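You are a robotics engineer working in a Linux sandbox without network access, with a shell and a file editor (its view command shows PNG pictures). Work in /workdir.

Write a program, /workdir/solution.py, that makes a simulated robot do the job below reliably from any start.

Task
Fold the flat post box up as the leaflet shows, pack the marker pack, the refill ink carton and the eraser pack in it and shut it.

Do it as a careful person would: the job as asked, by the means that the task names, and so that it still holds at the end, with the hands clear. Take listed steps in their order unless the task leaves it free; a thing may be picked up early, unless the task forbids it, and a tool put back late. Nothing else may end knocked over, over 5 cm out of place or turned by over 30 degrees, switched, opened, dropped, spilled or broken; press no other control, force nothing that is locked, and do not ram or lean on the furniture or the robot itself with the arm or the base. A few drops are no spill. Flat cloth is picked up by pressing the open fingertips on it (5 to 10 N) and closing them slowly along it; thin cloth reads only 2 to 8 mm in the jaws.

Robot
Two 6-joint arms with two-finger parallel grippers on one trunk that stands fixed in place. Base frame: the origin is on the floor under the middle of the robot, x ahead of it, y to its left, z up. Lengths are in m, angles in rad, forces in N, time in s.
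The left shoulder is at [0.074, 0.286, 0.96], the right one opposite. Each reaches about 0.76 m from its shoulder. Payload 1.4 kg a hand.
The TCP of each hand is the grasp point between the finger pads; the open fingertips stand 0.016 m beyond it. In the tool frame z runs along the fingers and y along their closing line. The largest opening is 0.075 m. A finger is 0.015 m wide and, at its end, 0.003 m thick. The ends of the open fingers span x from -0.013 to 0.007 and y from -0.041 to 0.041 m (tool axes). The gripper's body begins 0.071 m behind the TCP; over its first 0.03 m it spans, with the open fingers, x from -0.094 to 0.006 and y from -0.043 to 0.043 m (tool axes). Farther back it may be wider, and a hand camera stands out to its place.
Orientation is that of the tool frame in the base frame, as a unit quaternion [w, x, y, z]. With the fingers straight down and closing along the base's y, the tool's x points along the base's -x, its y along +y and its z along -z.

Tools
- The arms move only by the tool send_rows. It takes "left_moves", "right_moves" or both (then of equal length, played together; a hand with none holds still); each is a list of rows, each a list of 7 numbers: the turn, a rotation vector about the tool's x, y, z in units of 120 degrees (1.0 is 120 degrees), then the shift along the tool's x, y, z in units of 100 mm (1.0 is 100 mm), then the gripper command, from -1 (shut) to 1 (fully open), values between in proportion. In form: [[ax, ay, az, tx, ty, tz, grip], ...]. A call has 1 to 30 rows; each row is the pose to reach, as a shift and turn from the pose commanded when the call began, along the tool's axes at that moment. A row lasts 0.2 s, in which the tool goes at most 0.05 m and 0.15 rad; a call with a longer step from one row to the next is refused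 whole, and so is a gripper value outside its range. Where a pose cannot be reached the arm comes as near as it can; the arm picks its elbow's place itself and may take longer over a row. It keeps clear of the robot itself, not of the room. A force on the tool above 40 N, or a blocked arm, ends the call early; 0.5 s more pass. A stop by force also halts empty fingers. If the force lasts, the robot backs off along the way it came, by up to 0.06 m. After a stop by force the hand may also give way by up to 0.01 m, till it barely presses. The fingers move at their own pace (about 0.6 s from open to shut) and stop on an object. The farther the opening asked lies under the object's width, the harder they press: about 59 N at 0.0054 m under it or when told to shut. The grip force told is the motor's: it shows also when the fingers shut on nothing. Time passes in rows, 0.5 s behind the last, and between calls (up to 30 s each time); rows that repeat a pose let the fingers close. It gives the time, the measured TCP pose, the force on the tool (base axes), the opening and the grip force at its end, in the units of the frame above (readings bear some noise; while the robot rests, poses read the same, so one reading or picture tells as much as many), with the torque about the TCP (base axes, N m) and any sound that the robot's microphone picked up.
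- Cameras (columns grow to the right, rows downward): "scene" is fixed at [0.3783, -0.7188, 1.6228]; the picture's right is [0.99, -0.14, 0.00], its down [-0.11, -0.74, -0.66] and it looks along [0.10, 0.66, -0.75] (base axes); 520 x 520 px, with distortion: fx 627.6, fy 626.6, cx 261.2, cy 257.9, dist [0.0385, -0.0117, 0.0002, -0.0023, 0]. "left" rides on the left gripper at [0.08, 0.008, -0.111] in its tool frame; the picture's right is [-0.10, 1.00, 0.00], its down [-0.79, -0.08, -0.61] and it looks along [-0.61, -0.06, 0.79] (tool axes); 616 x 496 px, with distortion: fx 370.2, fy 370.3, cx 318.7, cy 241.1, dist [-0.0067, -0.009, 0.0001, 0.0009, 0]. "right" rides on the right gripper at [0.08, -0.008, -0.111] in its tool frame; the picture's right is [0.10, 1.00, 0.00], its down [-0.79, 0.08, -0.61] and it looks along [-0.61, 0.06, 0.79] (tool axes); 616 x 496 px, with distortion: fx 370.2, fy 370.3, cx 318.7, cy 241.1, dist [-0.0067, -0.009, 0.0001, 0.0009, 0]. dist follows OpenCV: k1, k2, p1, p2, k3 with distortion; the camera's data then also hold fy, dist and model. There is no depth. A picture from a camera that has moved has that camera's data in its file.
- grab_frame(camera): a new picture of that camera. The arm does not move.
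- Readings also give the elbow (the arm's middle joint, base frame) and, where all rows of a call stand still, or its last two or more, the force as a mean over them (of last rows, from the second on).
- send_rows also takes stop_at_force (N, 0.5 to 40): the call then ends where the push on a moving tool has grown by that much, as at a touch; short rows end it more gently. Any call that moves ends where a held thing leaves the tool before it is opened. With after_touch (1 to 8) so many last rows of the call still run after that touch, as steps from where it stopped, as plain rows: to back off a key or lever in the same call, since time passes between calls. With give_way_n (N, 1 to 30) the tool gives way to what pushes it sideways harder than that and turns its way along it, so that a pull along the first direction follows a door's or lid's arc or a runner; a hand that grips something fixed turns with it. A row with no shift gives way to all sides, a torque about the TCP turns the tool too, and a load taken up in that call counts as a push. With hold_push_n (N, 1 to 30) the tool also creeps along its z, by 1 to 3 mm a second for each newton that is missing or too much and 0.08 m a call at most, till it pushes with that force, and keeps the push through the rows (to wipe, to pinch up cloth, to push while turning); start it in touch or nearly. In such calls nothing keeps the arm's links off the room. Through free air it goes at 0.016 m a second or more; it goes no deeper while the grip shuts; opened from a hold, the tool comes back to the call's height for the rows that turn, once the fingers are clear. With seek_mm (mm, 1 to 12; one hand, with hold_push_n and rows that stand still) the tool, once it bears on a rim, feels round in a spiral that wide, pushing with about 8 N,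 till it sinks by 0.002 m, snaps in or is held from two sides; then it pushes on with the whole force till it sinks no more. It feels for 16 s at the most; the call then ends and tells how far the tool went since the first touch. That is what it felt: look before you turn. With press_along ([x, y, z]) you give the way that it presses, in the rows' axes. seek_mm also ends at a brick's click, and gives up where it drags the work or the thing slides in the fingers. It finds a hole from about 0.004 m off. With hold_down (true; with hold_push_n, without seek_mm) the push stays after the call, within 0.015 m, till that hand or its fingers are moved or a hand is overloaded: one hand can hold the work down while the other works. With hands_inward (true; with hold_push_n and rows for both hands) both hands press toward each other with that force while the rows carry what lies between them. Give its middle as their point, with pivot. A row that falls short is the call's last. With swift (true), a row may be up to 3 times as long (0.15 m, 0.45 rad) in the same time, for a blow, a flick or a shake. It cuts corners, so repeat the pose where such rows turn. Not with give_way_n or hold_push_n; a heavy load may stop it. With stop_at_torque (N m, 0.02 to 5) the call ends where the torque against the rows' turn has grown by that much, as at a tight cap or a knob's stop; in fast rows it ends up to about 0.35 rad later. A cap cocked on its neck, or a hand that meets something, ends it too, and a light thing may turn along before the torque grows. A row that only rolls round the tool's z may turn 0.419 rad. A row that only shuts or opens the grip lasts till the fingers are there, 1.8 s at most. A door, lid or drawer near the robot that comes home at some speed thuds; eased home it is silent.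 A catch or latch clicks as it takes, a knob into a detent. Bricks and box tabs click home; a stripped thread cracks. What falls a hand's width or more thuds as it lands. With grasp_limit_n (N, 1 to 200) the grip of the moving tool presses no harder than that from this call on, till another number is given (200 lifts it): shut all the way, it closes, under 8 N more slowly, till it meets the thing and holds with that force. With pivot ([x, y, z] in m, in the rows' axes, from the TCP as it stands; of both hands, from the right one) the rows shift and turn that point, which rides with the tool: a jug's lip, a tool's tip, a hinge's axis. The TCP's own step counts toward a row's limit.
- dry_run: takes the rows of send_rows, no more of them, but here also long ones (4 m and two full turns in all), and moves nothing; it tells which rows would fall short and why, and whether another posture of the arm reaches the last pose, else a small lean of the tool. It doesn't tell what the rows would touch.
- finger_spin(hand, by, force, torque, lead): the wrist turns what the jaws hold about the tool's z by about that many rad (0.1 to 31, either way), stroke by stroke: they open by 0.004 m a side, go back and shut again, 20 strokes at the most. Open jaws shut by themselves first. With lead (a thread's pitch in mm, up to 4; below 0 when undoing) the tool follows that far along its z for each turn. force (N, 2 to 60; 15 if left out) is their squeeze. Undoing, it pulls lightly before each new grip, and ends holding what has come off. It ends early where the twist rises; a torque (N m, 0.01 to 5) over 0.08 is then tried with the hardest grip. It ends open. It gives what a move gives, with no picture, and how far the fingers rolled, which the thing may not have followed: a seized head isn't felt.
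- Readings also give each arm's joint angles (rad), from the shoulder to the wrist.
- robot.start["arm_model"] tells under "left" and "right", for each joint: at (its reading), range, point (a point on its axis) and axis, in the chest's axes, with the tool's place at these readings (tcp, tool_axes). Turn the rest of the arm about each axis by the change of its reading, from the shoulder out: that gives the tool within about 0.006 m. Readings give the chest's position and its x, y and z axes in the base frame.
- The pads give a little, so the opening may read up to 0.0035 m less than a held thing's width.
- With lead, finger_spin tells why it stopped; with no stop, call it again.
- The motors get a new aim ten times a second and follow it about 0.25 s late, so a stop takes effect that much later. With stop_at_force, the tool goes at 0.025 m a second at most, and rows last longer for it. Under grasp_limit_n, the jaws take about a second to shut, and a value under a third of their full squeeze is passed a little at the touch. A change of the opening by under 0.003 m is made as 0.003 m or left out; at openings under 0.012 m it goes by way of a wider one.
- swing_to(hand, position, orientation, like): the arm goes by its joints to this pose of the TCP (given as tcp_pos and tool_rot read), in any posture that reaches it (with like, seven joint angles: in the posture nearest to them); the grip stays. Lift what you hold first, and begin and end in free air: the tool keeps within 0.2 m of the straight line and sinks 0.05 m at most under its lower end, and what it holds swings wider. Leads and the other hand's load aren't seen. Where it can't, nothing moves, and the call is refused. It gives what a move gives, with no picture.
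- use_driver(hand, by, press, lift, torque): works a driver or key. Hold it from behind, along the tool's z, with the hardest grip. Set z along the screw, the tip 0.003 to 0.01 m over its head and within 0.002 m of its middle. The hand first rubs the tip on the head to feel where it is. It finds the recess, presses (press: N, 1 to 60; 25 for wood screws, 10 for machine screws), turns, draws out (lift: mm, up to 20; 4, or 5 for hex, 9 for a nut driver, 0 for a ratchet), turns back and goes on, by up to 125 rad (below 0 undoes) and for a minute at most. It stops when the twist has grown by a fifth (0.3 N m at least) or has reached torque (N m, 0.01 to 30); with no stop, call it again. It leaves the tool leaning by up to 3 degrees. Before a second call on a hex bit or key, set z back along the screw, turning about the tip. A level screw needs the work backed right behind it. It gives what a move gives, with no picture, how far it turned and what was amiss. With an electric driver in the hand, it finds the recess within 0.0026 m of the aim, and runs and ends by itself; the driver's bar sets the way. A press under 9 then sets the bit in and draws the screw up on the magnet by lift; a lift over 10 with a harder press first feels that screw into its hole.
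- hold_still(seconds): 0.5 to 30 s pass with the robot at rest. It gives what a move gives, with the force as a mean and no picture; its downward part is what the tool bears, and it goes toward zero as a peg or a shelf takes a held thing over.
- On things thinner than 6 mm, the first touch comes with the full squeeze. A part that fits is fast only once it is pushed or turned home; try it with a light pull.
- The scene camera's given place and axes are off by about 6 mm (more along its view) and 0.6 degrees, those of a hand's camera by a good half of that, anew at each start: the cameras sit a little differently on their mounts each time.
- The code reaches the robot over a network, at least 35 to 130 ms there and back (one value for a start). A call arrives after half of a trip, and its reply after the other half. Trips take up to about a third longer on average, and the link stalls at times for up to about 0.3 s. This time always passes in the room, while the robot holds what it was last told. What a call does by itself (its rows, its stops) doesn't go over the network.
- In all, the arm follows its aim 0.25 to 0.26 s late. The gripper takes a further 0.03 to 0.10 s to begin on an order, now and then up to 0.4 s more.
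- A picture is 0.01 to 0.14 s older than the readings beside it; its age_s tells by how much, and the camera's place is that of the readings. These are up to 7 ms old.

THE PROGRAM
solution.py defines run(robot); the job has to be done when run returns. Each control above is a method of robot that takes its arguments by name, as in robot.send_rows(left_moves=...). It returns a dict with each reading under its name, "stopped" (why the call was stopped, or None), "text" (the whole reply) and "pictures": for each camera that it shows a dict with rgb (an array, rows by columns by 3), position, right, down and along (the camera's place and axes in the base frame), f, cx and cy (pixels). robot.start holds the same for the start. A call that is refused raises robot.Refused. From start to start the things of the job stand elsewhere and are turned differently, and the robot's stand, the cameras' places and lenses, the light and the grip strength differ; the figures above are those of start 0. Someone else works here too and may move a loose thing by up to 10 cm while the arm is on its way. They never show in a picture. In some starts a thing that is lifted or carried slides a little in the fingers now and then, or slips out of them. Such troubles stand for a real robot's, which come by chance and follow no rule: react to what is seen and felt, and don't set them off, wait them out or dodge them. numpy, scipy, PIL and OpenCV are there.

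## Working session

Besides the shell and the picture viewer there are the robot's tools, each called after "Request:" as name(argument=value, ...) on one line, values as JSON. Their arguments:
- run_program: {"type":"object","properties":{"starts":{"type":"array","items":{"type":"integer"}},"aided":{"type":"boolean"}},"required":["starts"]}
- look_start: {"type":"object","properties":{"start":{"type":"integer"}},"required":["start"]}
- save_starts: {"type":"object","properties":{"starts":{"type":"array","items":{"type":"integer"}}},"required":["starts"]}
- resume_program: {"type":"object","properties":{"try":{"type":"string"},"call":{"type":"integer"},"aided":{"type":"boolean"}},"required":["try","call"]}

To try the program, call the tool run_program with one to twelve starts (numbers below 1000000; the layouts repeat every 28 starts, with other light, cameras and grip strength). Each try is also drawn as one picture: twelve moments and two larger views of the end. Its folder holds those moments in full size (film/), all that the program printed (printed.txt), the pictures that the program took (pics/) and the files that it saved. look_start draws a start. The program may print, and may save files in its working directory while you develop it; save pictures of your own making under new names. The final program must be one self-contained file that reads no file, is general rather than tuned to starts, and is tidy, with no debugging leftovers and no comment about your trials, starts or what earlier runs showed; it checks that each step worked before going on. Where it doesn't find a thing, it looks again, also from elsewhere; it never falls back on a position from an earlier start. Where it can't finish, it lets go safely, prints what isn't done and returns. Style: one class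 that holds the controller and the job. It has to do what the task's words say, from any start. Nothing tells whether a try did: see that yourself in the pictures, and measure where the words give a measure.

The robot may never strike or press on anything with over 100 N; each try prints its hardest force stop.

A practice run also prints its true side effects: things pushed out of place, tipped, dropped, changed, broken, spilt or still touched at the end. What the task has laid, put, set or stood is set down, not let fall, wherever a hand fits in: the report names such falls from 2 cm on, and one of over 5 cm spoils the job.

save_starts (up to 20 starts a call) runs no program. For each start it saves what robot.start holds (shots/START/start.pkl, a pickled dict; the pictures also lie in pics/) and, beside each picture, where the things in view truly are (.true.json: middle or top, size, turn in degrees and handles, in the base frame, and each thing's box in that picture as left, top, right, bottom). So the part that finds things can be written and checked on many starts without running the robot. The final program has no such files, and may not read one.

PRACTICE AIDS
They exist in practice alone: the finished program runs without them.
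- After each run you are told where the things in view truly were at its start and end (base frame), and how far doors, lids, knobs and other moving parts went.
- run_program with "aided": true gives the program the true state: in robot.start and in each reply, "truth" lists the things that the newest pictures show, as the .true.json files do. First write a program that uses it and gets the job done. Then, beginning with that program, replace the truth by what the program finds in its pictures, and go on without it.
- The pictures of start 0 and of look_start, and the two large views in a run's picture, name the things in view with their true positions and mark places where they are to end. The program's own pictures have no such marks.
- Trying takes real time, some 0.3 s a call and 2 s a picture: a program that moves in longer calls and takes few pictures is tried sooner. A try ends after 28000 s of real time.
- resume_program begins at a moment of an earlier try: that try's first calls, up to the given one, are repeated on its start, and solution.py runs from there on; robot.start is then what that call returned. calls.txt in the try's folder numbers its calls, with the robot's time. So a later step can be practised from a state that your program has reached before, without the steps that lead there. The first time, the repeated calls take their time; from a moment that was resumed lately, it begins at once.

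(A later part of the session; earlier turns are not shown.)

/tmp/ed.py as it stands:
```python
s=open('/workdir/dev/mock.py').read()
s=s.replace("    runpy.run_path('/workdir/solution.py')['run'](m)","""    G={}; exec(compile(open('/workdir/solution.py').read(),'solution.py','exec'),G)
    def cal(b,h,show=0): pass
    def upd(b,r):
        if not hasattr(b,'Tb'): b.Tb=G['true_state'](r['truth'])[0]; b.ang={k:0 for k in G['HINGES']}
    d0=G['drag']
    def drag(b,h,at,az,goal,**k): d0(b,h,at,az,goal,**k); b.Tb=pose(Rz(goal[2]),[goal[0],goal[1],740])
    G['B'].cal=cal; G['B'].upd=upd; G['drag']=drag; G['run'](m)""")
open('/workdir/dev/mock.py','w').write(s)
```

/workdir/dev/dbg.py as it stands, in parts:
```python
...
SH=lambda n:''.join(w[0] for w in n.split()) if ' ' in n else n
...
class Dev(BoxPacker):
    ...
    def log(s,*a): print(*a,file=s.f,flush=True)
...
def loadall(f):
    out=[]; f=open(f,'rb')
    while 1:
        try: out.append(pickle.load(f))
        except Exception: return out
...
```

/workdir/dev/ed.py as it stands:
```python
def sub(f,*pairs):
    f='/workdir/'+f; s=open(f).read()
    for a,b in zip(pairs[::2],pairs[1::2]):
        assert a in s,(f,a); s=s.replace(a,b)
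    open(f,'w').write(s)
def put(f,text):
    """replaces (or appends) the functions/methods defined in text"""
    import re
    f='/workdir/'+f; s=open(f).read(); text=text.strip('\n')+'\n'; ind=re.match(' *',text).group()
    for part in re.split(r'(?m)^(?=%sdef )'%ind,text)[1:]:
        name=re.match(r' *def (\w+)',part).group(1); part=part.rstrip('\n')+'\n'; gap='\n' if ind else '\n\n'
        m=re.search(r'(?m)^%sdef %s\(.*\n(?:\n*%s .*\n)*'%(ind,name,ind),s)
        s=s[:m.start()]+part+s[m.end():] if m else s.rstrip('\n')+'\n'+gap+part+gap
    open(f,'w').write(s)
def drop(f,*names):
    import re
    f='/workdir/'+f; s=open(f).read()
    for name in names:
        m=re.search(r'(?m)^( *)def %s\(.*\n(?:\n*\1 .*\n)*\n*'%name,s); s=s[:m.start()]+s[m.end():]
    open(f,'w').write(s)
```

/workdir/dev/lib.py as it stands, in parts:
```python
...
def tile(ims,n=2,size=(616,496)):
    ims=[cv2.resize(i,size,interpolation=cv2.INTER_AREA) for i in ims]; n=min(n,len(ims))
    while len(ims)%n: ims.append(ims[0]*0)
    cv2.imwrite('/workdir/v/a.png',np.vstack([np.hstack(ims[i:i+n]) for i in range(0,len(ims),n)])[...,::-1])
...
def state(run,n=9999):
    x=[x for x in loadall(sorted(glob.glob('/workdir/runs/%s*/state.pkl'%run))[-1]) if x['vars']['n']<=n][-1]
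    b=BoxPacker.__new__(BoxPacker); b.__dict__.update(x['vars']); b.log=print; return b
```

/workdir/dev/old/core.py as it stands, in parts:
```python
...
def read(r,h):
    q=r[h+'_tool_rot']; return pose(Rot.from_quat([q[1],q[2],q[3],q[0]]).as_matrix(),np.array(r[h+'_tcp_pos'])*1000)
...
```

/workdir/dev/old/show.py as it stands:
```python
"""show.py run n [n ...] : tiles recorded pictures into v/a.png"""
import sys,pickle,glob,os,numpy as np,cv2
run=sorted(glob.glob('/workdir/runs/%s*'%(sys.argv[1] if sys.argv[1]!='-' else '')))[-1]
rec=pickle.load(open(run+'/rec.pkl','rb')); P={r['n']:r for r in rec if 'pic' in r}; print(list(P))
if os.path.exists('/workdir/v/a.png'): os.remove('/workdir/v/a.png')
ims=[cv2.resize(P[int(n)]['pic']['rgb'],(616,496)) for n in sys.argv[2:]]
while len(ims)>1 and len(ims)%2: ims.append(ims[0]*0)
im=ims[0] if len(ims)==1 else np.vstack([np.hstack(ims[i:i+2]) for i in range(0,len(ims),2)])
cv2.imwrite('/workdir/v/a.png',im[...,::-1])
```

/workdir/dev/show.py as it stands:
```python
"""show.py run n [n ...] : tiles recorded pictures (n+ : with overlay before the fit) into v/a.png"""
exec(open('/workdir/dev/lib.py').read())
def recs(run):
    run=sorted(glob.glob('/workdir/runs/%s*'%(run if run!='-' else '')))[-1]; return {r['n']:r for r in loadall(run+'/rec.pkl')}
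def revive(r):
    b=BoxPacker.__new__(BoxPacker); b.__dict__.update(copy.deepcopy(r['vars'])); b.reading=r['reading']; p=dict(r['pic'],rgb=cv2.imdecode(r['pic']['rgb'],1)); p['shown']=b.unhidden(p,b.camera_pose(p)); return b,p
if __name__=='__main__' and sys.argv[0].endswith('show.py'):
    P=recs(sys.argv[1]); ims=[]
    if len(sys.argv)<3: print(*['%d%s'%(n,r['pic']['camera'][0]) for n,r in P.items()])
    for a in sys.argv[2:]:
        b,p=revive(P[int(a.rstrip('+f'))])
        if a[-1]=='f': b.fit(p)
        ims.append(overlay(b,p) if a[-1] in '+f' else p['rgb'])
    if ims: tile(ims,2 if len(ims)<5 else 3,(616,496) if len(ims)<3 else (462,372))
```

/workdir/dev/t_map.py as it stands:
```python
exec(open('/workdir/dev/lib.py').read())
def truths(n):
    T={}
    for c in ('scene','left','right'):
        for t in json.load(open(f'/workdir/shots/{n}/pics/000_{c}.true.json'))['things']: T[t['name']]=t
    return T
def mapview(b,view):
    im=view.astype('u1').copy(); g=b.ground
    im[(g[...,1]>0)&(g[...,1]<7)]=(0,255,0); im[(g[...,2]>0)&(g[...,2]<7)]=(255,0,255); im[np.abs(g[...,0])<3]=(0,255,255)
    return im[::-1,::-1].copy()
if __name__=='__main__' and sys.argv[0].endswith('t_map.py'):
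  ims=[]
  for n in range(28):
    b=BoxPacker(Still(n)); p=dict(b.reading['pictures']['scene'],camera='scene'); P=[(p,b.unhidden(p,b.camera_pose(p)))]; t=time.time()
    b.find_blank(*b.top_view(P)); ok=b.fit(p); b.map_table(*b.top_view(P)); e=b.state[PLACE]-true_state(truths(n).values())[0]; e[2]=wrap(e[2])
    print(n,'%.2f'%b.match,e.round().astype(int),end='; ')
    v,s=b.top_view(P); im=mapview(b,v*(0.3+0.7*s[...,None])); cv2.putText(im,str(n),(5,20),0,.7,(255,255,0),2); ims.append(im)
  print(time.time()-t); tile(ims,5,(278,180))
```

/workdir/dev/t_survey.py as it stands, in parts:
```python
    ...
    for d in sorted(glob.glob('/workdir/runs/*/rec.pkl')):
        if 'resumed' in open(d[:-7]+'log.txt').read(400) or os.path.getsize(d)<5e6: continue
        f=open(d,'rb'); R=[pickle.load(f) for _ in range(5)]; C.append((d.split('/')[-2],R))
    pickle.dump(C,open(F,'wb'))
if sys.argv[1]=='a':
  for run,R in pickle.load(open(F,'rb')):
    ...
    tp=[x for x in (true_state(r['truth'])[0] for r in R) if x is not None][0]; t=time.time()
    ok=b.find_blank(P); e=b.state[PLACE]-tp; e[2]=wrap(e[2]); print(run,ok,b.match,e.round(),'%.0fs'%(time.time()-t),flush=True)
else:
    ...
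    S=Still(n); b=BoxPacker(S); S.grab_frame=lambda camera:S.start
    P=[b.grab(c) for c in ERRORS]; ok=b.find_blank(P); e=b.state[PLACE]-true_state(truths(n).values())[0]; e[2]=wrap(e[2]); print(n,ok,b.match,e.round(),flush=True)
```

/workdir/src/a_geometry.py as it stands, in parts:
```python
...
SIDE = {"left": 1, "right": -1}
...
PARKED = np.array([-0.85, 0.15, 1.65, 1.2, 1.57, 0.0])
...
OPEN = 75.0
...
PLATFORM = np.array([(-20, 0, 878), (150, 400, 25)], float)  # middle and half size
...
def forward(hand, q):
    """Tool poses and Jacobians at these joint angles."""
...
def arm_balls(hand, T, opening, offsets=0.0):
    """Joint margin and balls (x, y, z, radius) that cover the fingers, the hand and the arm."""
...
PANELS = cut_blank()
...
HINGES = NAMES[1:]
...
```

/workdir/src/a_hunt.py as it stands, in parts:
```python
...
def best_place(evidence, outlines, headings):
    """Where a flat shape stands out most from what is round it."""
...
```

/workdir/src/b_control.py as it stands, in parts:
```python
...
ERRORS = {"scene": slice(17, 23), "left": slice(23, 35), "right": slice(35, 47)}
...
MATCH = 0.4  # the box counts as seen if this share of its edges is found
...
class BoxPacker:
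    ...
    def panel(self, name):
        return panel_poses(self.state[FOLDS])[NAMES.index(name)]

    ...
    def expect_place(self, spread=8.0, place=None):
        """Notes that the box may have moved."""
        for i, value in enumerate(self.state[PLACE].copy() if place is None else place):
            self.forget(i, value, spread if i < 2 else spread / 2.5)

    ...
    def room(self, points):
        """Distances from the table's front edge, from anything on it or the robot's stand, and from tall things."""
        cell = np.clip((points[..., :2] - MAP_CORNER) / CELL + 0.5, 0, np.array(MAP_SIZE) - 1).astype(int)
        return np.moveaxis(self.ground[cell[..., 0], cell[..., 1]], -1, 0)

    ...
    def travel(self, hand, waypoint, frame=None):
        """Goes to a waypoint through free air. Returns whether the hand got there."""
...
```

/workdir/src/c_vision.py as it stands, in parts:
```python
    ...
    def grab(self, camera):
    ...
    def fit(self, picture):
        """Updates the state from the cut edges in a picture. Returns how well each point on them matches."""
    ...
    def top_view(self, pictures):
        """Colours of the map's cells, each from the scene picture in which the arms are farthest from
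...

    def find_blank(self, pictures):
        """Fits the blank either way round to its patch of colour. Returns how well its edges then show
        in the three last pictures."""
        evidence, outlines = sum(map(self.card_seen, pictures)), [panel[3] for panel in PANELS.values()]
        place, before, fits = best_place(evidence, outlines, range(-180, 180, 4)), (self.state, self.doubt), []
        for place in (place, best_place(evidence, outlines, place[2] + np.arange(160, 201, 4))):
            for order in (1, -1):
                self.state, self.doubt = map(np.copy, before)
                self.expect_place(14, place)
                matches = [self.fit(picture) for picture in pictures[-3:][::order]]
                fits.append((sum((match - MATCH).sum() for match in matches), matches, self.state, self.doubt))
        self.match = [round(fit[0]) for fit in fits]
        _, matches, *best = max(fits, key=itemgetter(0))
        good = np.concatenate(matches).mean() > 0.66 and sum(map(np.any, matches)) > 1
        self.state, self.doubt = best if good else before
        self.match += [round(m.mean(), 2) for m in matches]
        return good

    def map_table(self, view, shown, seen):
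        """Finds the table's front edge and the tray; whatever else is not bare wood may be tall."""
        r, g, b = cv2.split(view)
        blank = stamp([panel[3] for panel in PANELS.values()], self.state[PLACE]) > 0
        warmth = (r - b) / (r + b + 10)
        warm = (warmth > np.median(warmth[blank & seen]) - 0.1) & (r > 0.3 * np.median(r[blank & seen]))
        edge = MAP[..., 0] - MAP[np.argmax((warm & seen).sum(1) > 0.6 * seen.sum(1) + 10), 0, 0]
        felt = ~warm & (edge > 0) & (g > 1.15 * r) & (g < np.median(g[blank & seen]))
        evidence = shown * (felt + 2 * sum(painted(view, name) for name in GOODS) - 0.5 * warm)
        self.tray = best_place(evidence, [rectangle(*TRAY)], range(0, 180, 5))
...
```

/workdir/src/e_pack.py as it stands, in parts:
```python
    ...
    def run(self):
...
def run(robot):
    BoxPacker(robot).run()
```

```bash
cd /workdir && rm -f runs/0[5-9]*/rec.pkl.tmp; sed -i "s/os.path.getsize(d)<5e6/os.path.getsize(d)<1.2e8/" dev/t_survey.py; export OMP_NUM_THREADS=1; (python3 dev/t_survey.py a > /tmp/a.txt 2>&1 &) ; sleep 20; python3 dev/t_survey.py b; cat /tmp/a.txt
```

```text
0 True [400, 415, 16, 16, np.float64(0.58), np.float64(0.86), np.float64(0.87)] [ 7. -4.  0.]
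1 True [382, 383, -1, -1, np.float64(0.0), np.float64(0.86), np.float64(0.86)] [-3.  1. -0.]
2 True [313, 313, -1, -1, np.float64(0.87), np.float64(0.86), np.float64(0.79)] [ 8.  0. -0.]
3 True [471, 471, -1, -1, np.float64(0.87), np.float64(0.86), np.float64(0.86)] [-0.  6.  0.]
4 True [456, 455, 6, 6, np.float64(0.87), np.float64(0.84), np.float64(0.84)] [ 4. -4. -0.]
5 True [462, 462, 9, 9, np.float64(0.85), np.float64(0.87), np.float64(0.87)] [-8. -0.  1.]
6 True [350, 350, -1, -1, np.float64(0.86), np.float64(0.86), np.float64(0.0)] [9. 5. 1.]
7 True [312, 312, 36, 36, np.float64(0.78), np.float64(0.86), np.float64(0.0)] [-0.  2.  0.]
8 True [340, 340, 16, 16, np.float64(0.86), np.float64(0.86), np.float64(0.0)] [4. 0. 0.]
9 True [282, 282, 17, 17, np.float64(0.0), np.float64(0.86), np.float64(0.86)] [-0. -3. -1.]
10 True [270, 270, -1, -1, np.float64(0.84), np.float64(0.87), np.float64(0.0)] [ 5. -2. -0.]
11 True [404, 404, -1, -1, np.float64(0.0), np.float64(0.87), np.float64(0.87)] [-4. -4. -0.]
12 True [416, 416, 19, 19, np.float64(0.86), np.float64(0.85), np.float64(0.83)] [-5. -0.  0.]
13 True [403, 403, 30, 30, np.float64(0.0), np.float64(0.87), np.float64(0.87)] [-3. -3. -0.]
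14 True [448, 449, 3, 3, np.float64(0.87), np.float64(0.86), np.float64(0.85)] [-2. -2. -0.]
15 True [347, 347, -1, -1, np.float64(0.85), np.float64(0.87), np.float64(0.78)] [-1.  1. -1.]
16 True [352, 352, 17, 17, np.float64(0.0), np.float64(0.86), np.float64(0.85)] [-2.  4.  0.]
17 True [341, 341, 5, 5, np.float64(0.0), np.float64(0.87), np.float64(0.86)] [ 3. -0.  0.]
18 True [388, 401, 2, 2, np.float64(0.8), np.float64(0.83), np.float64(0.86)] [-2. -1. -0.]
19 True [435, 435, -1, -1, np.float64(0.87), np.float64(0.86), np.float64(0.87)] [-3.  1.  0.]
20 True [471, 471, 12, 12, np.float64(0.87), np.float64(0.86), np.float64(0.87)] [ 0. -3.  0.]
21 True [390, 390, -1, -1, np.float64(0.85), np.float64(0.86), np.float64(0.0)] [-2. -1. -0.]
22 True [395, 395, 27, 28, np.float64(0.87), np.float64(0.84), np.float64(0.0)] [ 7.  6. -0.]
23 True [295, 295, -1, -1, np.float64(0.0), np.float64(0.87), np.float64(0.81)] [ 2. -3.  0.]
24 True [361, 360, 24, 24, np.float64(0.85), np.float64(0.86), np.float64(0.0)] [-3. -1.  0.]
25 True [384, 384, -1, -1, np.float64(0.86), np.float64(0.86), np.float64(0.0)] [6. 2. 1.]
26 True [258, 259, -1, -1, np.float64(0.0), np.float64(0.86), np.float64(0.76)] [11. -4. -1.]
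27 True [367, 367, -1, -1, np.float64(0.0), np.float64(0.86), np.float64(0.87)] [ 4. -1. -0.]
099_start14 True [412, 412, 2, 2, np.float64(0.87), np.float64(0.87), np.float64(0.85)] [ 2. -1. -0.] 11s
099_start16 True [285, 283, 21, 21, np.float64(0.86), np.float64(0.86), np.float64(0.87)] [-4.  2. -0.] 11s
099_start17 True [338, 338, 2, 17, np.float64(0.87), np.float64(0.87), np.float64(0.86)] [-1. -3. -0.] 9s
099_start18 True [435, 436, 9, 9, np.float64(0.85), np.float64(0.85), np.float64(0.86)] [-2. -1. -0.] 10s
099_start19 True [458, 458, -1, -1, np.float64(0.86), np.float64(0.86), np.float64(0.87)] [-3.  1.  0.] 12s
099_start20 True [449, 449, 22, 22, np.float64(0.87), np.float64(0.86), np.float64(0.87)] [ 0. -3.  0.] 10s
104_start19 True [458, 458, -1, -1, np.float64(0.86), np.float64(0.86), np.float64(0.87)] [-3.  1.  0.] 11s
104_start22 True [444, 444, 21, 21, np.float64(0.87), np.float64(0.84), np.float64(0.87)] [ 2.  3. -0.] 10s
104_start23 True [329, 329, 4, 4, np.float64(0.86), np.float64(0.87), np.float64(0.82)] [ 2. -2. -0.] 9s
104_start25 True [467, 468, 3, 3, np.float64(0.87), np.float64(0.84), np.float64(0.86)] [ 3. -0.  0.] 10s
104_start26 True [293, 293, 13, 13, np.float64(0.87), np.float64(0.87), np.float64(0.76)] [11. -3. -0.] 10s
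104_start27 True [445, 445, 29, 29, np.float64(0.86), np.float64(0.86), np.float64(0.87)] [ 1. -2. -1.] 11s
```

```bash
cd /workdir && cat > /tmp/e.py <<'E'
exec(open('/workdir/dev/ed.py').read())
put('src/c_vision.py','''
    def find_blank(self, pictures):
        """Lays the blank either way round on its patch of colour, and fits it to the edges in the last
        three pictures. Returns whether it fits."""
        evidence, outlines = sum(map(self.card_seen, pictures)), [panel[3] for panel in PANELS.values()]
        first, before = best_place(evidence, outlines, range(-180, 180, 4)), (self.state, self.doubt)
        for place in (first, best_place(evidence, outlines, first[2] + np.arange(160, 201, 4))):
            self.state, self.doubt = map(np.copy, before)
            self.expect_place(14, place)
            if sum((self.fit(picture) - MATCH).sum() for picture in pictures[-3:]) > 150:
                return True
        self.state, self.doubt = before
        return False

    def survey(self):
        """Looks at the table with the arms in several postures, and finds the blank and the free room."""
        scenes = []
        for swings in ((-0.85, 0.3), (-0.5, 0.5), (-1.1, 0.0)):
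            for swing in swings:
                for hand in SIDE:
                    self.travel(hand, (forward(hand, np.r_[swing, PARKED[1:]])[0], [OPEN]), np.eye(4))
                scenes.append(self.grab("scene"))
            pictures = scenes + [self.grab(hand) for hand in SIDE]
            if self.find_blank(pictures):
                return self.map_table(*self.top_view(pictures), self.top_view(scenes)[1])
        raise RuntimeError("could not find the flat box")
''')
sub('dev/t_survey.py',"print(run,ok,b.match,e.round(),'%.0fs'%(time.time()-t),flush=True)","""print(run,ok,e.round(),'%.0fs'%(time.time()-t),flush=True)
    v,s=b.top_view(P); b.map_table(v,s,b.top_view(P[:2])[1]); im=mapview(b,v*(0.3+0.35*s[...,None]+0.35*b.top_view(P[:2])[1][...,None])); cv2.putText(im,run[-2:],(5,20),0,.7,(255,255,0),2); ims.append(im)
  tile(ims,4,(370,240))""","if sys.argv[1]=='a':","exec(open('/workdir/dev/t_map.py').read().split('if __name')[0].split('\\n',1)[1]); ims=[]\nif sys.argv[1]=='a':","print(n,ok,b.match,","print(n,ok,")
E
python3 /tmp/e.py; python3 dev/t_survey.py a
```

```text
099_start14 True [ 2. -2. -0.] 3s
099_start16 True [-4.  2. -0.] 3s
099_start17 True [-1. -3. -0.] 2s
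099_start18 True [-2. -1. -0.] 2s
099_start19 True [-3.  1.  0.] 2s
099_start20 True [ 0. -3.  0.] 2s
104_start19 True [-3.  1.  0.] 2s
104_start22 True [ 2.  3. -0.] 2s
104_start23 True [ 2. -2. -0.] 2s
104_start25 True [ 3. -0.  0.] 2s
104_start26 True [11. -3. -0.] 2s
104_start27 True [ 1. -2. -1.] 2s
```

View /workdir/v/a.png

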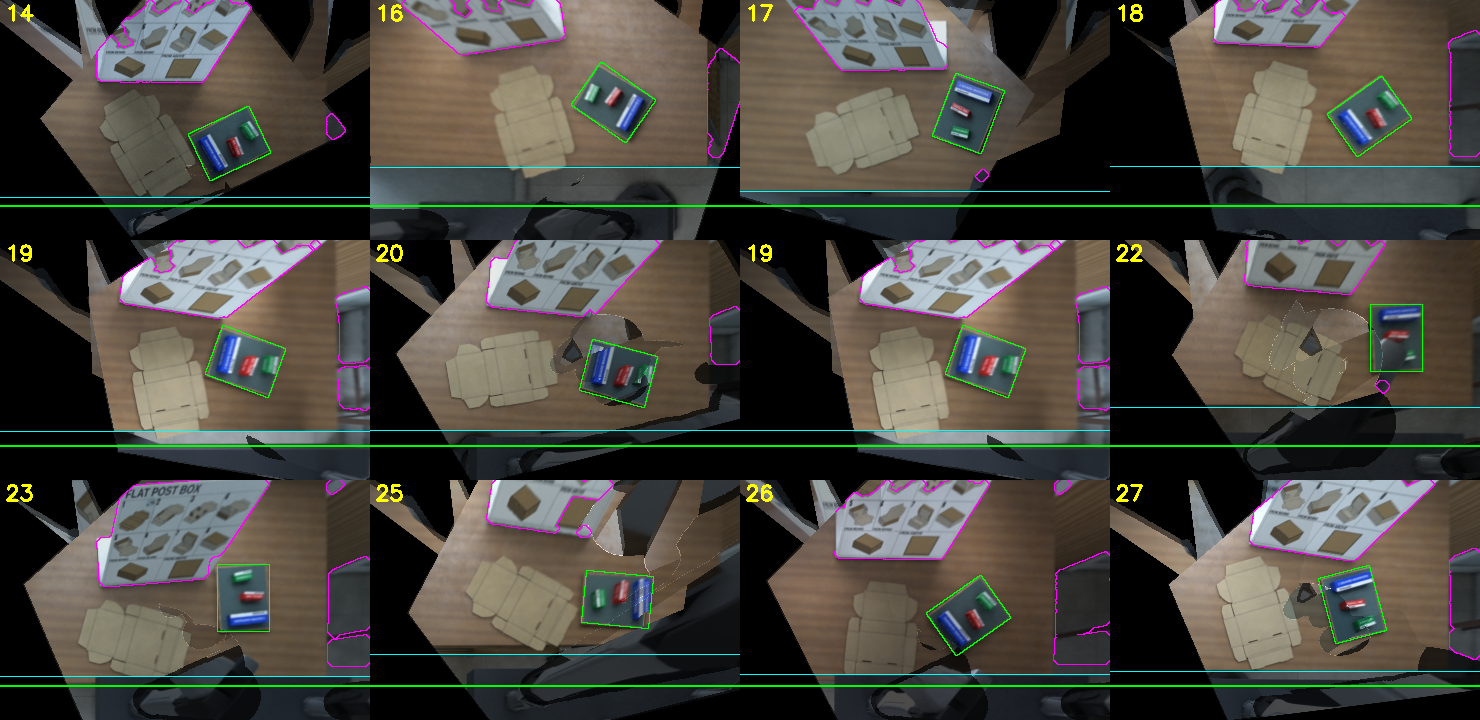

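```bash
cd /workdir && sed -i 's/for swings in ((-0.85, 0.3), (-0.5, 0.5), (-1.1, 0.0)):/for swings in ((-0.85, -0.3, 0.3), (0.5, -0.55), (-1.1, 0.0)):/' src/c_vision.py; for s in 19 23 25 26 27; do n=$(grep -n '== shut' runs/104_start$s/log.txt | head -1 | cut -d: -f1); echo "--- $s"; sed -n "$((n-7)),$((n+14))p" runs/104_start$s/log.txt | cut -c1-200; done
```

```text
--- 19
501 spot eraser l [ 0. -4. -2.] in [-16. -43.  11.] 1 0
carry to [408.  87. 459.] left 16 0 
503 look l 0.63  [-5. -0.  0.] 
507 look l 0.67  [-7. -1.  1.] 
way lid left [-0.6 -0.  -0.8] [-55.5   0. ] [ 0.7 -0.  -0.7]
510 look r 0.42  [-6. -0.  0.] 
514 look l 0.46  [-12.   6.  -1.] rfe=82(90)
515 == shut
525 half l [49.7  7.3 72.2] F [ 6 -2  1] w0/42N r [-54.6   7.2  51.1] F [-3  1 18] w8/0N [412.  85. 100.] back=91 lid=28
527 slid l [46.7  7.4 70.8] F [8 2 1] w0/42N r [-54.9   7.3  50.7] F [-1 -3 17] w8/0N [412.  85. 100.] lid=36
530 look r 0.00 FAILED [-16.  49.  -2.] back=88(73) lid=62(16) flap=58?(47) rw=107(94)
531 REFIND
534 look s 0.00 FAILED [-16.  49.  -2.] back=50 lid=38?(16) flap=55?(47) lw=92(94) rw=92(94)
536 look l 0.43  [-11.  44.  -0.] back=62(50) lid=37(16) flap=55?(54) lw=92(94) rw=92(94)
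way lid left [-0.6 -0.  -0.8] [-55.5   0. ] [ 0.7 -0.  -0.7]
539 look r 0.00 FAILED [-10.  43.  -0.] back=62(48) lid=37(16) flap=55? rfe=82(90)
539 REFIND
541 look s 0.00 FAILED [-11.  44.   0.] lid=37(16) flap=55?(54)
543 look l 0.00 FAILED [-10.  43.  -1.] back=62(48) lid=37(16) flap=55?(57)
546 look r 0.50  [-3.  0.  0.] back=62(48) lid=38(16) flap=55?(57)
way lid left [-0.6 -0.  -0.8] [-55.5  40. ] [ 0.6 -0.3 -0.7]
548 look r 0.00 FAILED [-3.  0.  0.] back=62(48) lid=38(16) flap=55?
--- 23
526 spot marker l [ 3. -9.  0.] in [27. -6. 12.] 0 0
carry to [ 314.  103. -282.] left 16 0 
528 look l 0.72  [-2. -7. -0.] 
533 look l 0.64  [ 0. -6. -0.] 
way lid left [-0.6 -0.  -0.8] [-55.5 -40. ] [ 0.7 -0.  -0.7]
536 look r 0.73  [-0. -6. -0.] 
540 look l 0.61  [-0. -7.  1.] 
541 == shut
549 half l [27.7  0.7 78.5] F [ 3 -1  5] w0/45N r [-61.7 -39.5  52.3] F [-6  2 19] w8/0N [313. 110.  78.] back=91 lid=46
551 slid l [18.   1.7 78.3] F [ 5 -3 -1] w0/44N r [-62.1 -39.   51.6] F [-3 -1 18] w7/0N [313. 110.  78.] lid=55 rw=87
555 look r 0.77  [-2. -7. -0.] lid=54(52) flap=54(54)
formula 59
558 touch r [-28.7  23.1 123. ] F [0 0 4] w55/0N [310. 103.  78.] lid=52 flap=61
560 catch r [-34.3  23.3 105.5] F [0 0 3] w55/0N [310. 103.  78.] lid=59 flap=69
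563 fence l [96.8  2.4 11.8] F [ 3  0 20] w75/0N r [-34.3  22.9 105.1] F [0 1 3] w55/0N [310. 103.  78.] 
574 tuck r [-30.1  25.7  61.4] F [-1  0  6] w55/1N [310. 103.  78.] back=86 rbe=89 lbe=89 lid=80 flap=93
576 hop r [-59.7  22.3  73.9] F [ 7 -2  0] w66/0N [307.  97.  79.] back=88 lid=91 flap=88
580 home r [-67.5  25.3  48.7] F [-1  1  8] w66/0N [307.  97.  79.] lid=95 flap=84
587 spot marker l FAILED
587 spot refill l FAILED
587 spot eraser l FAILED
587 REFIND
--- 25
449 spot marker l [-2. -1.  0.] in [28. -2. 12.] 1 0
449 spot eraser l [ 2. -2. -2.] in [-20. -38.  11.] 3 0
449 spot refill l [-2. -4. -0.] in [-19.  36.  14.] 1 0
carry to [489.  94. 121.] left 16 0 
451 look l 0.42  [-1. -3. -0.] 
455 look l 0.52  [-5. -4.  1.] 
way lid left [-0.6 -0.  -0.8] [-55.5  40. ] [ 0.6 -0.5 -0.6]
463 == shut
472 half l [35.1 44.7 77.2] F [4 4 4] w0/38N r [-57.9  34.7  53.4] F [-3  3 16] w7/0N [494. 100. 121.] back=91 lid=49 rbe=91
474 slid l [30.4 45.8 75.4] F [8 2 4] w0/38N r [-58.9  34.2  53.5] F [-3  1 17] w7/0N [494. 100. 121.] lid=56
477 look r 0.67  [-3. -2. -0.] lid=55(53) flap=56(54)
formula 59
480 touch r [-18.6  40.3 125. ] F [0 1 3] w55/0N [495.  95. 121.] lid=53
482 catch r [-24.6  39.5 106.9] F [-1  0  3] w55/0N [494.  96. 120.] back=89 lid=63 flap=63
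485 fence l [103.3  44.3  12.8] F [ 5  0 21] w75/0N r [-25.1  39.7 106.1] F [ 0 -1  4] w55/0N [494.  96. 120.] 
496 tuck r [-18.7  40.7  64. ] F [-3 -4  2] w55/2N [494.  95. 120.] lbe=89 back=86 lw=91 lid=84 flap=96
498 hop r [-45.4  41.6  71.8] F [ 2 -4 -3] w66/0N [500.  84. 125.] lid=92 flap=87
502 home r [-46.2  45.8  47.8] F [0 5 7] w66/0N [500.  84. 125.] lid=96 flap=84
508 spot marker l FAILED
508 spot refill l FAILED
508 spot eraser l FAILED
508 REFIND
--- 26
548 look l 0.69  [14. -9. -0.] 
548 spot eraser l [ 19. -13.  -5.] in [-16. -43.  11.] -2 0
548 spot marker l [17. -9. -1.] in [33.  7. 12.] 4 0
548 spot refill l [ 16. -10.  -2.] in [-19.  39.  14.] 0 0
way lid left [-0.6 -0.  -0.8] [-55.5   0. ] [ 0.7 -0.  -0.7]
551 look r 0.70  [14. -8. -0.] 
555 look l 0.62  [12. -9. -0.] 
556 == shut
566 half l [23.  -9.  73.2] F [ 1 -2  1] w0/40N r [-64.8 -11.7  51.2] F [-6  3 17] w6/0N [351. 158.  96.] rbe=90 back=90 lid=52
568 slid l [13.5 -8.8 77.7] F [ 5 -5 -3] w0/41N r [-64.5 -11.7  51.5] F [-3  0 17] w6/0N [351. 158.  96.] lid=56
571 look r 0.67  [ 13. -11.  -1.] lid=57(54) flap=52(54)
formula 60
574 touch r [-32.3 -13.6 121.9] F [1 0 3] w55/0N [352. 154.  96.] lid=54
576 catch r [-38.4 -15.  104.5] F [ 2 -1  3] w55/0N [352. 154.  95.] lid=62 flap=66
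579 fence l [92.5 -9.3 12.1] F [ 5  0 20] w74/0N r [-38.7 -14.4 102.8] F [0 0 3] w55/0N [352. 154.  96.] 
592 tuck r [-28.3  -9.   56.4] F [ 1 -2 -1] w56/1N [351. 153.  95.] back=87 lid=88 lbe=89 flap=99 lw=94
594 hop r [-47.8 -13.8  73.3] F [ 7 -4 -1] w66/0N [354. 131.  96.] lid=93 flap=87
597 home r [-53.7 -10.3  50.4] F [-2  3 12] w65/0N [354. 131.  96.] lid=96 flap=84
603 spot marker l FAILED
603 spot refill l FAILED
603 spot eraser l FAILED
603 REFIND
--- 27
472 look l 0.72  [ 0. -6. -0.] 
472 spot eraser l [  2. -10.   3.] in [-22. -34.  11.] 0 0
472 spot refill l [ 0. -9. -4.] in [-17.  39.  14.] 0 0
472 spot marker l [ 1. -8. -0.] in [30. -4. 12.] 0 0
way lid left [-0.6 -0.  -0.8] [-55.5 -40. ] [ 0.6 -0.3 -0.7]
475 look r 0.79  [ 1. -6. -0.] 
479 look l 0.62  [ 1. -7.  0.] 
480 == shut
490 half l [36.1 -0.1 76.3] F [4 5 3] w0/41N r [-59.3 -44.5  50.2] F [-7  3 17] w7/0N [365.   8. 107.] back=91 rbe=91 lid=43
492 slid l [29.5  3.4 75.5] F [7 3 2] w0/41N r [-60.2 -44.4  50.1] F [-3  0 16] w7/0N [365.   8. 107.] lid=51
495 look r 0.49  [-5.  1. -1.] lid=50(48) flap=57?(53)
formula 60
498 touch r [-14.3 -17.3 123.6] F [-1  3  4] w54/1N [367.  -1. 106.] back=84 lid=58 flap=64
500 catch r [-24.4 -17.4 104.8] F [-1  1  4] w54/0N [365.   4. 107.] lid=68 flap=66
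503 fence l [103.5   2.6  13.3] F [ 3 -3 19] w75/0N r [-25.3 -17.9 104.3] F [-1  1  4] w54/0N [364.   4. 107.] 
516 tuck r [-25.2 -14.9  55.3] F [-3 -1 -2] w55/2N [362.   9. 106.] back=87 lid=85 rw=92 flap=100
518 hop r [-60.9 -22.6  73.9] F [ 5 -9 -2] w66/0N [363.   7. 106.] lid=93 flap=86
522 home r [-66.4 -11.6  45.5] F [ 1 -2  4] w66/0N [363.   7. 106.] lid=96 flap=84
528 spot marker l FAILED
528 spot refill l FAILED
528 spot eraser l FAILED
528 REFIND
```

```bash
cd /workdir && python3 dev/show.py 104_start19 507f 510 510f 514 514f 530
```

```text
(no output)
```

View /workdir/v/a.png

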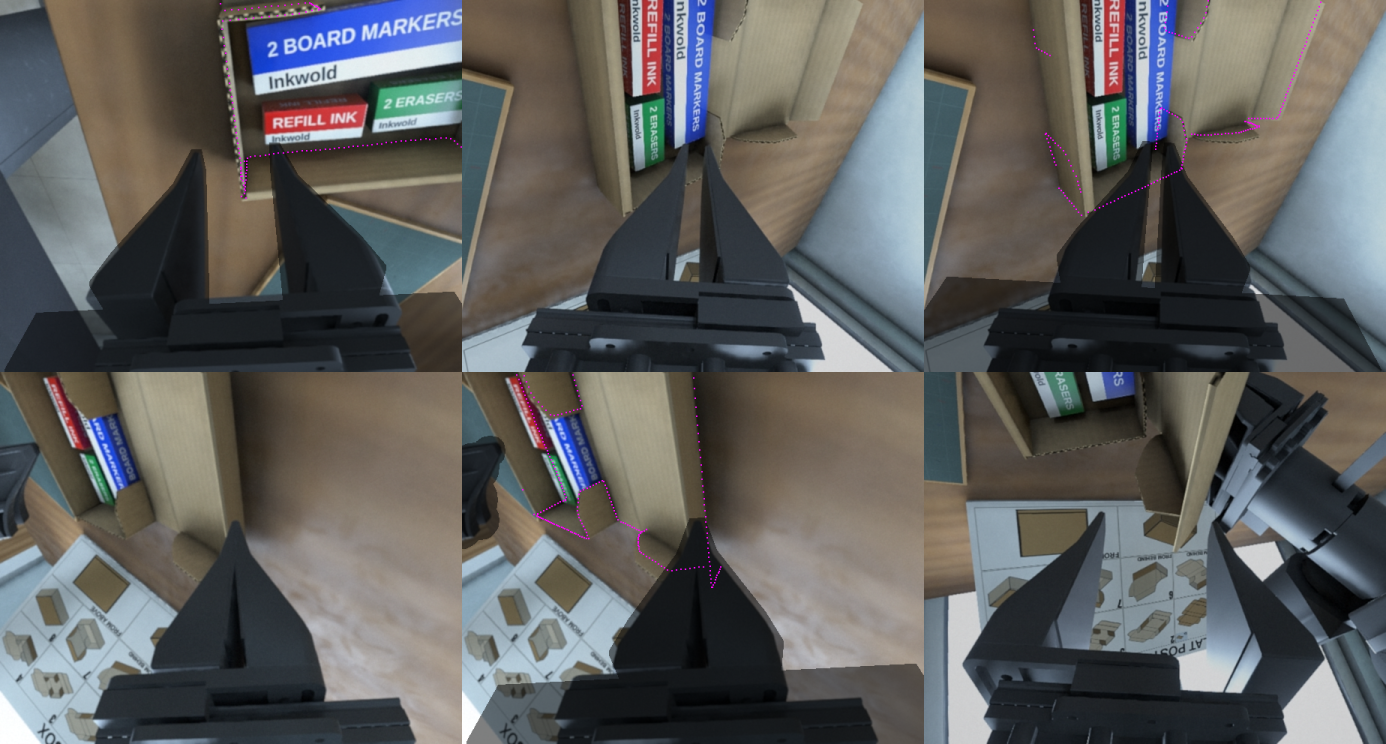

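```bash
cd /workdir && cat > /tmp/t.py <<'E'
exec(open('/workdir/dev/lib.py').read())
import re
for d in sorted(glob.glob('/workdir/runs/104*'))+sorted(glob.glob('/workdir/runs/099*')):
    L=open(d+'/log.txt').read(); m=re.search(r'(\d+) == shut',L)
    if not m: continue
    S=[x for x in loadall(d+'/state.pkl') if x['vars']['n']<=int(m[1])][-1]['vars']
    print(d[-11:],' '.join('%s=%.0f/%.0f'%(SH(h),S['state'][3+i],S['ta'].get(h,np.nan)) for i,h in enumerate(HINGES)))
    print('    sd',np.sqrt(np.diag(S['doubt']))[:17].round(1))
E
python3 /tmp/t.py; grep -h -B3 -A3 "robot's body" runs/104_start2[36]/log.txt | cut -c1-210 | head -90
```

```text
104_start19 front=88/90 top=84/79 inner=96/100 back=5/6 lid=4/4 flap=58/56 ls=91/90 lfe=86/90 lbe=92/92 lw=90/94 rs=88/91 rfe=82/90 rbe=91/90 rw=107/94
    sd [1.8 1.6 0.6 0.3 0.7 0.7 0.5 0.7 0.6 0.2 1.7 0.2 0.6 0.2 0.8 0.2 0.8]
104_start23 front=89/91 top=85/82 inner=96/98 back=8/9 lid=8/6 flap=56/57 ls=88/89 lfe=90/90 lbe=89/91 lw=92/94 rs=89/89 rfe=89/90 rbe=90/91 rw=84/85
    sd [1.6 1.6 0.4 0.3 0.7 0.7 0.5 0.7 0.6 0.2 0.7 0.2 0.4 0.2 1.4 0.4 0.4]
104_start25 front=89/90 top=85/84 inner=96/96 back=4/6 lid=7/6 flap=59/56 ls=92/89 lfe=90/91 lbe=94/93 lw=92/93 rs=90/91 rfe=88/90 rbe=88/88 rw=94/95
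    sd [1.5 1.7 0.3 0.5 0.7 0.7 0.5 0.7 0.6 0.2 2.2 0.3 0.5 0.2 1.7 0.3 0.6]
104_start26 front=88/90 top=84/80 inner=96/99 back=4/6 lid=7/5 flap=57/57 ls=89/90 lfe=89/90 lbe=92/92 lw=95/96 rs=89/90 rfe=88/90 rbe=86/86 rw=93/95
    sd [1.6 1.5 0.4 0.3 0.7 0.7 0.5 0.8 0.8 0.2 1.1 0.3 0.7 0.1 1.1 0.2 0.4]
104_start27 front=88/90 top=84/85 inner=96/94 back=5/7 lid=0/-1 flap=57/56 ls=91/90 lfe=88/90 lbe=92/91 lw=94/95 rs=88/90 rfe=90/90 rbe=89/89 rw=91/94
    sd [1.8 1.6 0.4 0.4 0.7 0.7 0.5 0.7 0.6 0.2 0.8 0.4 0.6 0.2 0.8 0.3 0.5]
099_start14 front=89/90 top=84/82 inner=97/97 back=4/7 lid=8/6 flap=55/56 ls=89/91 lfe=86/90 lbe=90/91 lw=93/94 rs=89/90 rfe=86/91 rbe=86/86 rw=93/94
    sd [1.6 1.5 0.4 0.3 0.7 0.7 0.5 0.8 0.7 0.2 0.6 0.3 0.5 0.1 0.4 0.3 0.5]
099_start16 front=88/90 top=85/81 inner=96/98 back=4/6 lid=6/5 flap=56/56 ls=90/90 lfe=87/90 lbe=89/89 lw=95/96 rs=90/90 rfe=87/90 rbe=88/88 rw=93/96
    sd [1.7 1.6 0.4 0.3 0.7 0.7 0.5 0.7 0.7 0.2 0.4 0.3 1.1 0.2 0.5 0.3 0.5]
099_start17 front=89/90 top=85/83 inner=96/96 back=6/6 lid=5/6 flap=57/57 ls=89/89 lfe=89/90 lbe=93/92 lw=94/96 rs=89/89 rfe=92/90 rbe=87/86 rw=110/94
    sd [1.9 1.8 0.4 0.3 0.7 0.7 0.5 0.7 0.6 0.2 0.7 0.2 0.4 0.1 0.3 0.3 0.7]
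099_start18 front=88/90 top=84/84 inner=96/95 back=4/5 lid=5/6 flap=54/56 ls=91/90 lfe=89/90 lbe=92/91 lw=93/94 rs=89/90 rfe=90/90 rbe=91/89 rw=91/93
    sd [2.1 1.7 0.5 0.4 0.7 0.7 0.5 0.8 0.7 0.2 2.1 0.4 0.6 0.2 0.6 0.3 0.4]
099_start19 front=89/90 top=84/80 inner=96/99 back=4/7 lid=2/-1 flap=60/57 ls=89/90 lfe=88/90 lbe=93/92 lw=93/94 rs=89/90 rfe=90/90 rbe=87/88 rw=91/93
    sd [1.7 1.5 0.4 0.4 0.7 0.7 0.5 0.7 0.7 0.2 2.4 0.3 0.5 0.2 1.2 0.2 0.4]
099_start20 front=89/90 top=85/84 inner=96/95 back=5/6 lid=7/6 flap=55/56 ls=90/91 lfe=91/90 lbe=92/91 lw=92/94 rs=91/90 rfe=91/90 rbe=90/90 rw=110/95
    sd [1.7 1.7 0.5 0.5 0.7 0.7 0.6 0.8 0.7 0.2 1.2 0.3 0.6 0.2 2.1 0.3 0.6]
9 look r 0.86  [-0. -6.  0.] 
way right side left [-0.   0.2 -1. ] [20.  33.5] [ 0.6  0.1 -0.8]
14 look r 0.87  [-2. -6. -0.] 
  ## 16 ["right hand out of reach, approached as far as the arm can: row 5 (row 5: the arm would meet the robot's body; "]
19 == right side
  ## 21 ["right hand out of reach, approached as far as the arm can: row 1 (row 1: the arm would meet the robot's body; "]
22 push l [ -13.8 -124.6   14.2] F [0 0 2] w44/0N [301. 217.  75.] 
  ## 23 ["right hand out of reach, approached as far as the arm can: row 1 (row 1: the arm would meet the robot's body; "]
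  ## 26 ["right hand out of reach, approached as far as the arm can: row 1 (row 1: the arm would meet the robot's body; "]
way right side left [-0.   0.2 -1. ] [30.  33.5] [ 0.6  0.1 -0.8]
28 look r 0.87  [-2. -6. -0.] 
  ## 30 ["right hand out of reach, approached as far as the arm can: row 12 (row 12: the arm would meet the robot's body"]
32 look l 0.85  [-2. -5. -0.] 
33 == right side
  ## 35 ["right hand out of reach, approached as far as the arm can: row 1 (row 1: the arm would meet the robot's body; "]
36 push l [  14.4 -122.6   12.3] F [-1  0  2] w44/0N [302. 220.  74.] 
  ## 37 ["right hand out of reach, approached as far as the arm can: row 1 (row 1: the arm would meet the robot's body; "]
  ## 40 ["right hand out of reach, approached as far as the arm can: row 1 (row 1: the arm would meet the robot's body; "]
way right side left [-0.   0.2 -1. ] [-20.   58.5] [ 0.5  0.  -0.9]
47 == right side
50 push l [ -14.9 -115.9    4.2] F [  1 -13   7] w44/3N [300. 214.  75.] 
--
71 look l 0.75  [14. -7. -0.] lfe=-29?(-41) lbe=3(-41)
way right side left [ 0.   0.2 -1. ] [-20.   33.5] [ 0.2 -0.4 -0.9]
75 look r 0.67  [14. -5. -0.] lfe=-29?(-41) lbe=3(-41)
  ## 77 ["right hand out of reach, approached as far as the arm can: row 12 (row 12: the arm would meet the robot's body"]
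80 look l 0.85  [14. -8. -0.] lfe=-29?(-41) lbe=3(-41)
81 == right side
  ## 83 ["right hand out of reach, approached as far as the arm can: row 1 (row 1: the arm would meet the robot's body; "]
84 push l [  -2.6 -138.    15. ] F [0 0 2] w44/0N [327. 253. 101.] ls=89 lbe=-41 lfe=-41
  ## 85 ["right hand out of reach, approached as far as the arm can: row 1 (row 1: the arm would meet the robot's body; "]
86 look l 0.82  [ 14. -10.  -0.] lfe=-29?(-41) lbe=3(-41)
  ## 89 ["right hand out of reach, approached as far as the arm can: row 1 (row 1: the arm would meet the robot's body; "]
way right side left [ 0.   0.2 -1. ] [-50.   33.5] [ 0.2 -0.4 -0.9]
91 look r 0.72  [16. -6. -0.] lfe=-29?(-41) lbe=3(-41)
  ## 93 ["right hand out of reach, approached as far as the arm can: row 13 (row 13: the arm would meet the robot's body"]
96 look l 0.84  [14. -8. -0.] lfe=-30?(-41) lbe=3(-41)
97 == right side
100 push l [ -38.  -125.8    5.7] F [  0 -14   5] w45/3N [331. 260. 103.] 
--
way left back ear left [ 0. -0. -1.]
145 look l 0.59  [14. -7. -0.] lbe=2(-41)
146 == left back ear
  ## 147 ["left hand out of reach, approached as far as the arm can: row 1 (row 1: the arm would meet the robot's body; s"]
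  ## 148 ["left hand out of reach, approached as far as the arm can: row 1 (row 1: the arm would meet the robot's body; s"]
149 look l 0.64  [14. -5. -0.] lbe=87?(-41)
150 look s 0.80  [13. -6.  0.] lbe=87?(-41)
150 REFIND
--
160 look r 0.72  [14. -7. -0.] 
164 look l 0.64  [13. -7. -0.] 
165 == left back ear
  ## 166 ["left hand out of reach, approached as far as the arm can: row 2 (row 2: the arm would meet the robot's body; s"]
168 look l 0.67  [11. -7. -0.] 
way left back ear left [ 0. -0. -1.] [-145   60] [ 0.6 -0.1 -0.8]
172 look r 0.74  [14. -6. -0.] 
176 look l 0.64  [13. -6. -0.] 
177 == left back ear
  ## 178 ["left hand out of reach, approached as far as the arm can: row 2 (row 2: the arm would meet the robot's body; s"]
180 look l 0.68  [11. -6. -0.] 
carry to [415. 254. 106.] left 16 0 
185 look l 0.79  [14. -8. -0.] 
```

```bash
cd /workdir; cat > /tmp/t.py <<'E'
exec(open('/workdir/dev/lib.py').read())
import re
def per(h,T,o):
    b=arm_balls(h,T,o)[1]; d=np.linalg.norm(np.maximum(np.abs(b[:,:3]-PLATFORM[0])-PLATFORM[1],0),axis=-1)-b[:,3]; i=d.argmin(); return d[i].round(),i,b[i,:3].round()
ok=[]
for d in sorted(glob.glob('/workdir/runs/104*'))+sorted(glob.glob('/workdir/runs/099*')):
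    L=open(d+'/log.txt').read(); S=loadall(d+'/state.pkl'); bad={int(m[1]):(m[2],m[3]) for m in re.finditer(r'## (\d+) \["(left|right) hand out of reach.*?row (\d+).*robot.s body',L)}
    seen=set()
    for x in S:
        v=x['vars']
        if v['n'] in bad and v['n'] not in seen:
            seen.add(v['n']); h=bad[v['n']][0]; print(d[-11:],v['n'],bad[v['n']],*per(h,v['sent'][h],v['effort'][h][0]),'| read',*per(h,forward(h,x['q'][h])[0],v['effort'][h][0]),'w',v['effort'][h][0].round(),v['state'][ERRORS[h]][:8].round())
        for h in SIDE: ok.append((*per(h,v['sent'][h],v['effort'][h][0])[:2],d[-11:],v['n'],h))
for i in range(24):
    o=sorted(x for x in ok if x[1]==i)
    if o and o[0][0]<50: print('ball',i,o[0])
E
python3 /tmp/t.py
```

```text
104_start23 16 ('right', '5') 35.0 11 [205. 223. 883.] | read 35.0 11 [205. 225. 893.] w 0.0 [-0.  0.  0.  2.  2.  0.  3. -2.]
104_start23 21 ('right', '1') 35.0 11 [205. 223. 883.] | read 34.0 11 [204. 224. 891.] w 0.0 [ 0.  0.  0.  2.  2.  0.  3. -3.]
104_start23 23 ('right', '1') 35.0 11 [205. 223. 883.] | read 34.0 11 [204. 224. 891.] w 0.0 [ 0.  0.  0.  2.  2.  0.  3. -3.]
104_start23 26 ('right', '1') 35.0 11 [205. 223. 883.] | read 35.0 11 [205. 224. 891.] w 0.0 [-0.  0.  0.  2.  2.  0.  3. -3.]
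104_start23 30 ('right', '12') 43.0 11 [210. 226. 831.] | read 39.0 11 [209. 236. 856.] w 0.0 [ 0.  0. -0.  2.  2.  0.  3. -2.]
104_start23 35 ('right', '1') 43.0 11 [210. 226. 831.] | read 40.0 11 [210. 236. 857.] w 0.0 [ 0.  0. -0.  2.  2.  0.  3. -3.]
104_start23 37 ('right', '1') 43.0 11 [210. 226. 831.] | read 40.0 11 [210. 236. 856.] w 0.0 [ 0.  0. -0.  2.  2.  0.  3. -3.]
104_start23 40 ('right', '1') 43.0 11 [210. 226. 831.] | read 40.0 11 [210. 236. 856.] w 0.0 [-0.  0.  0.  2.  2.  0.  3. -3.]
104_start26 77 ('right', '12') 39.0 14 [188. 235. 832.] | read 44.0 14 [196. 242. 859.] w 0.0 [-1.  0. -0. -2.  0.  0.  1. -5.]
104_start26 83 ('right', '1') 39.0 14 [188. 235. 832.] | read 43.0 14 [195. 243. 859.] w 0.0 [-1.  0. -0. -2.  0.  0.  1. -5.]
104_start26 85 ('right', '1') 39.0 14 [188. 235. 832.] | read 42.0 14 [194. 242. 857.] w 0.0 [-1.  0. -0. -2.  0.  0.  1. -5.]
104_start26 89 ('right', '1') 39.0 14 [188. 235. 832.] | read 43.0 14 [195. 243. 857.] w 0.0 [-1.  0. -0. -2.  0.  0.  1. -5.]
104_start26 93 ('right', '13') 53.0 14 [189. 191. 807.] | read 51.0 14 [203. 210. 857.] w 0.0 [-1.  0. -0. -2.  0.  0.  1. -5.]
104_start26 147 ('left', '1') 26.0 1 [180. 321. 865.] | read 28.0 1 [182. 318. 859.] w 75.0 [ 0. -0. -0. -4. -0.  5. -4. -1.]
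104_start26 148 ('left', '1') 27.0 1 [181. 321. 865.] | read 29.0 1 [183. 318. 857.] w 74.0 [ 0. -0. -0. -4. -0.  5. -4. -1.]
104_start26 166 ('left', '2') 28.0 1 [182. 320. 854.] | read 29.0 1 [183. 319. 857.] w 75.0 [ 0. -0. -0. -4. -0.  5. -3. -2.]
104_start26 178 ('left', '2') 27.0 1 [181. 321. 850.] | read 29.0 1 [183. 319. 854.] w 75.0 [ 0. -0. -0. -4. -0.  5. -4. -1.]
099_start14 24 ('right', '16') 18.0 17 [193. 174. 902.] | read 37.0 13 [206. 227. 910.] w 0.0 [-1.  2. -0.  2. -2. -2. 11. -2.]
099_start14 29 ('right', '1') 18.0 17 [193. 174. 902.] | read 36.0 13 [205. 227. 910.] w 0.0 [-1.  2. -0.  2. -2. -2. 11. -2.]
099_start14 31 ('right', '1') 18.0 17 [193. 174. 902.] | read 36.0 13 [205. 227. 910.] w 0.0 [-1.  2. -0.  2. -2. -2. 11. -2.]
099_start14 34 ('right', '1') 18.0 17 [193. 174. 902.] | read 36.0 13 [205. 227. 910.] w 0.0 [-1.  2. -0.  2. -2. -2. 11. -2.]
099_start14 48 ('right', '17') 28.0 17 [203. 134. 895.] | read 49.0 13 [219. 191. 907.] w 0.0 [-1.  1. -0.  2. -2. -2. 15. -2.]
099_start14 53 ('right', '1') 28.0 17 [203. 134. 895.] | read 48.0 13 [218. 191. 907.] w 0.0 [-1.  1. -0.  2. -2. -2. 15. -2.]
099_start14 55 ('right', '1') 28.0 17 [203. 134. 895.] | read 48.0 13 [218. 190. 906.] w 0.0 [-1.  1. -0.  2. -2. -2. 15. -2.]
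099_start14 58 ('right', '1') 28.0 17 [203. 134. 895.] | read 48.0 13 [218. 191. 907.] w 0.0 [-1.  1. -0.  2. -2. -2. 15. -2.]
099_start14 72 ('right', '17') 31.0 17 [206. 149. 891.] | read 48.0 13 [218. 206. 907.] w 0.0 [-1.  1. -1.  2. -2. -2. 16. -1.]
099_start14 77 ('right', '1') 31.0 17 [206. 149. 891.] | read 47.0 13 [217. 206. 907.] w 0.0 [-1.  1. -1.  2. -2. -2. 16. -1.]
099_start14 79 ('right', '5') 29.0 18 [201. 104. 913.] | read 45.0 17 [202. 161. 957.] w 0.0 [-1.  1. -1.  2. -2. -2. 16. -1.]
ball 1 (np.float64(26.0), np.int64(1), '104_start26', 147, 'left')
ball 3 (np.float64(33.0), np.int64(3), '104_start26', 144, 'left')
ball 4 (np.float64(47.0), np.int64(4), '104_start23', 577, 'right')
ball 11 (np.float64(35.0), np.int64(11), '104_start23', 16, 'right')
ball 14 (np.float64(30.0), np.int64(14), '104_start26', 129, 'right')
ball 17 (np.float64(18.0), np.int64(17), '099_start14', 24, 'right')
ball 18 (np.float64(29.0), np.int64(18), '099_start14', 79, 'right')
ball 23 (np.float64(37.0), np.int64(23), '104_start25', 157, 'right')
```

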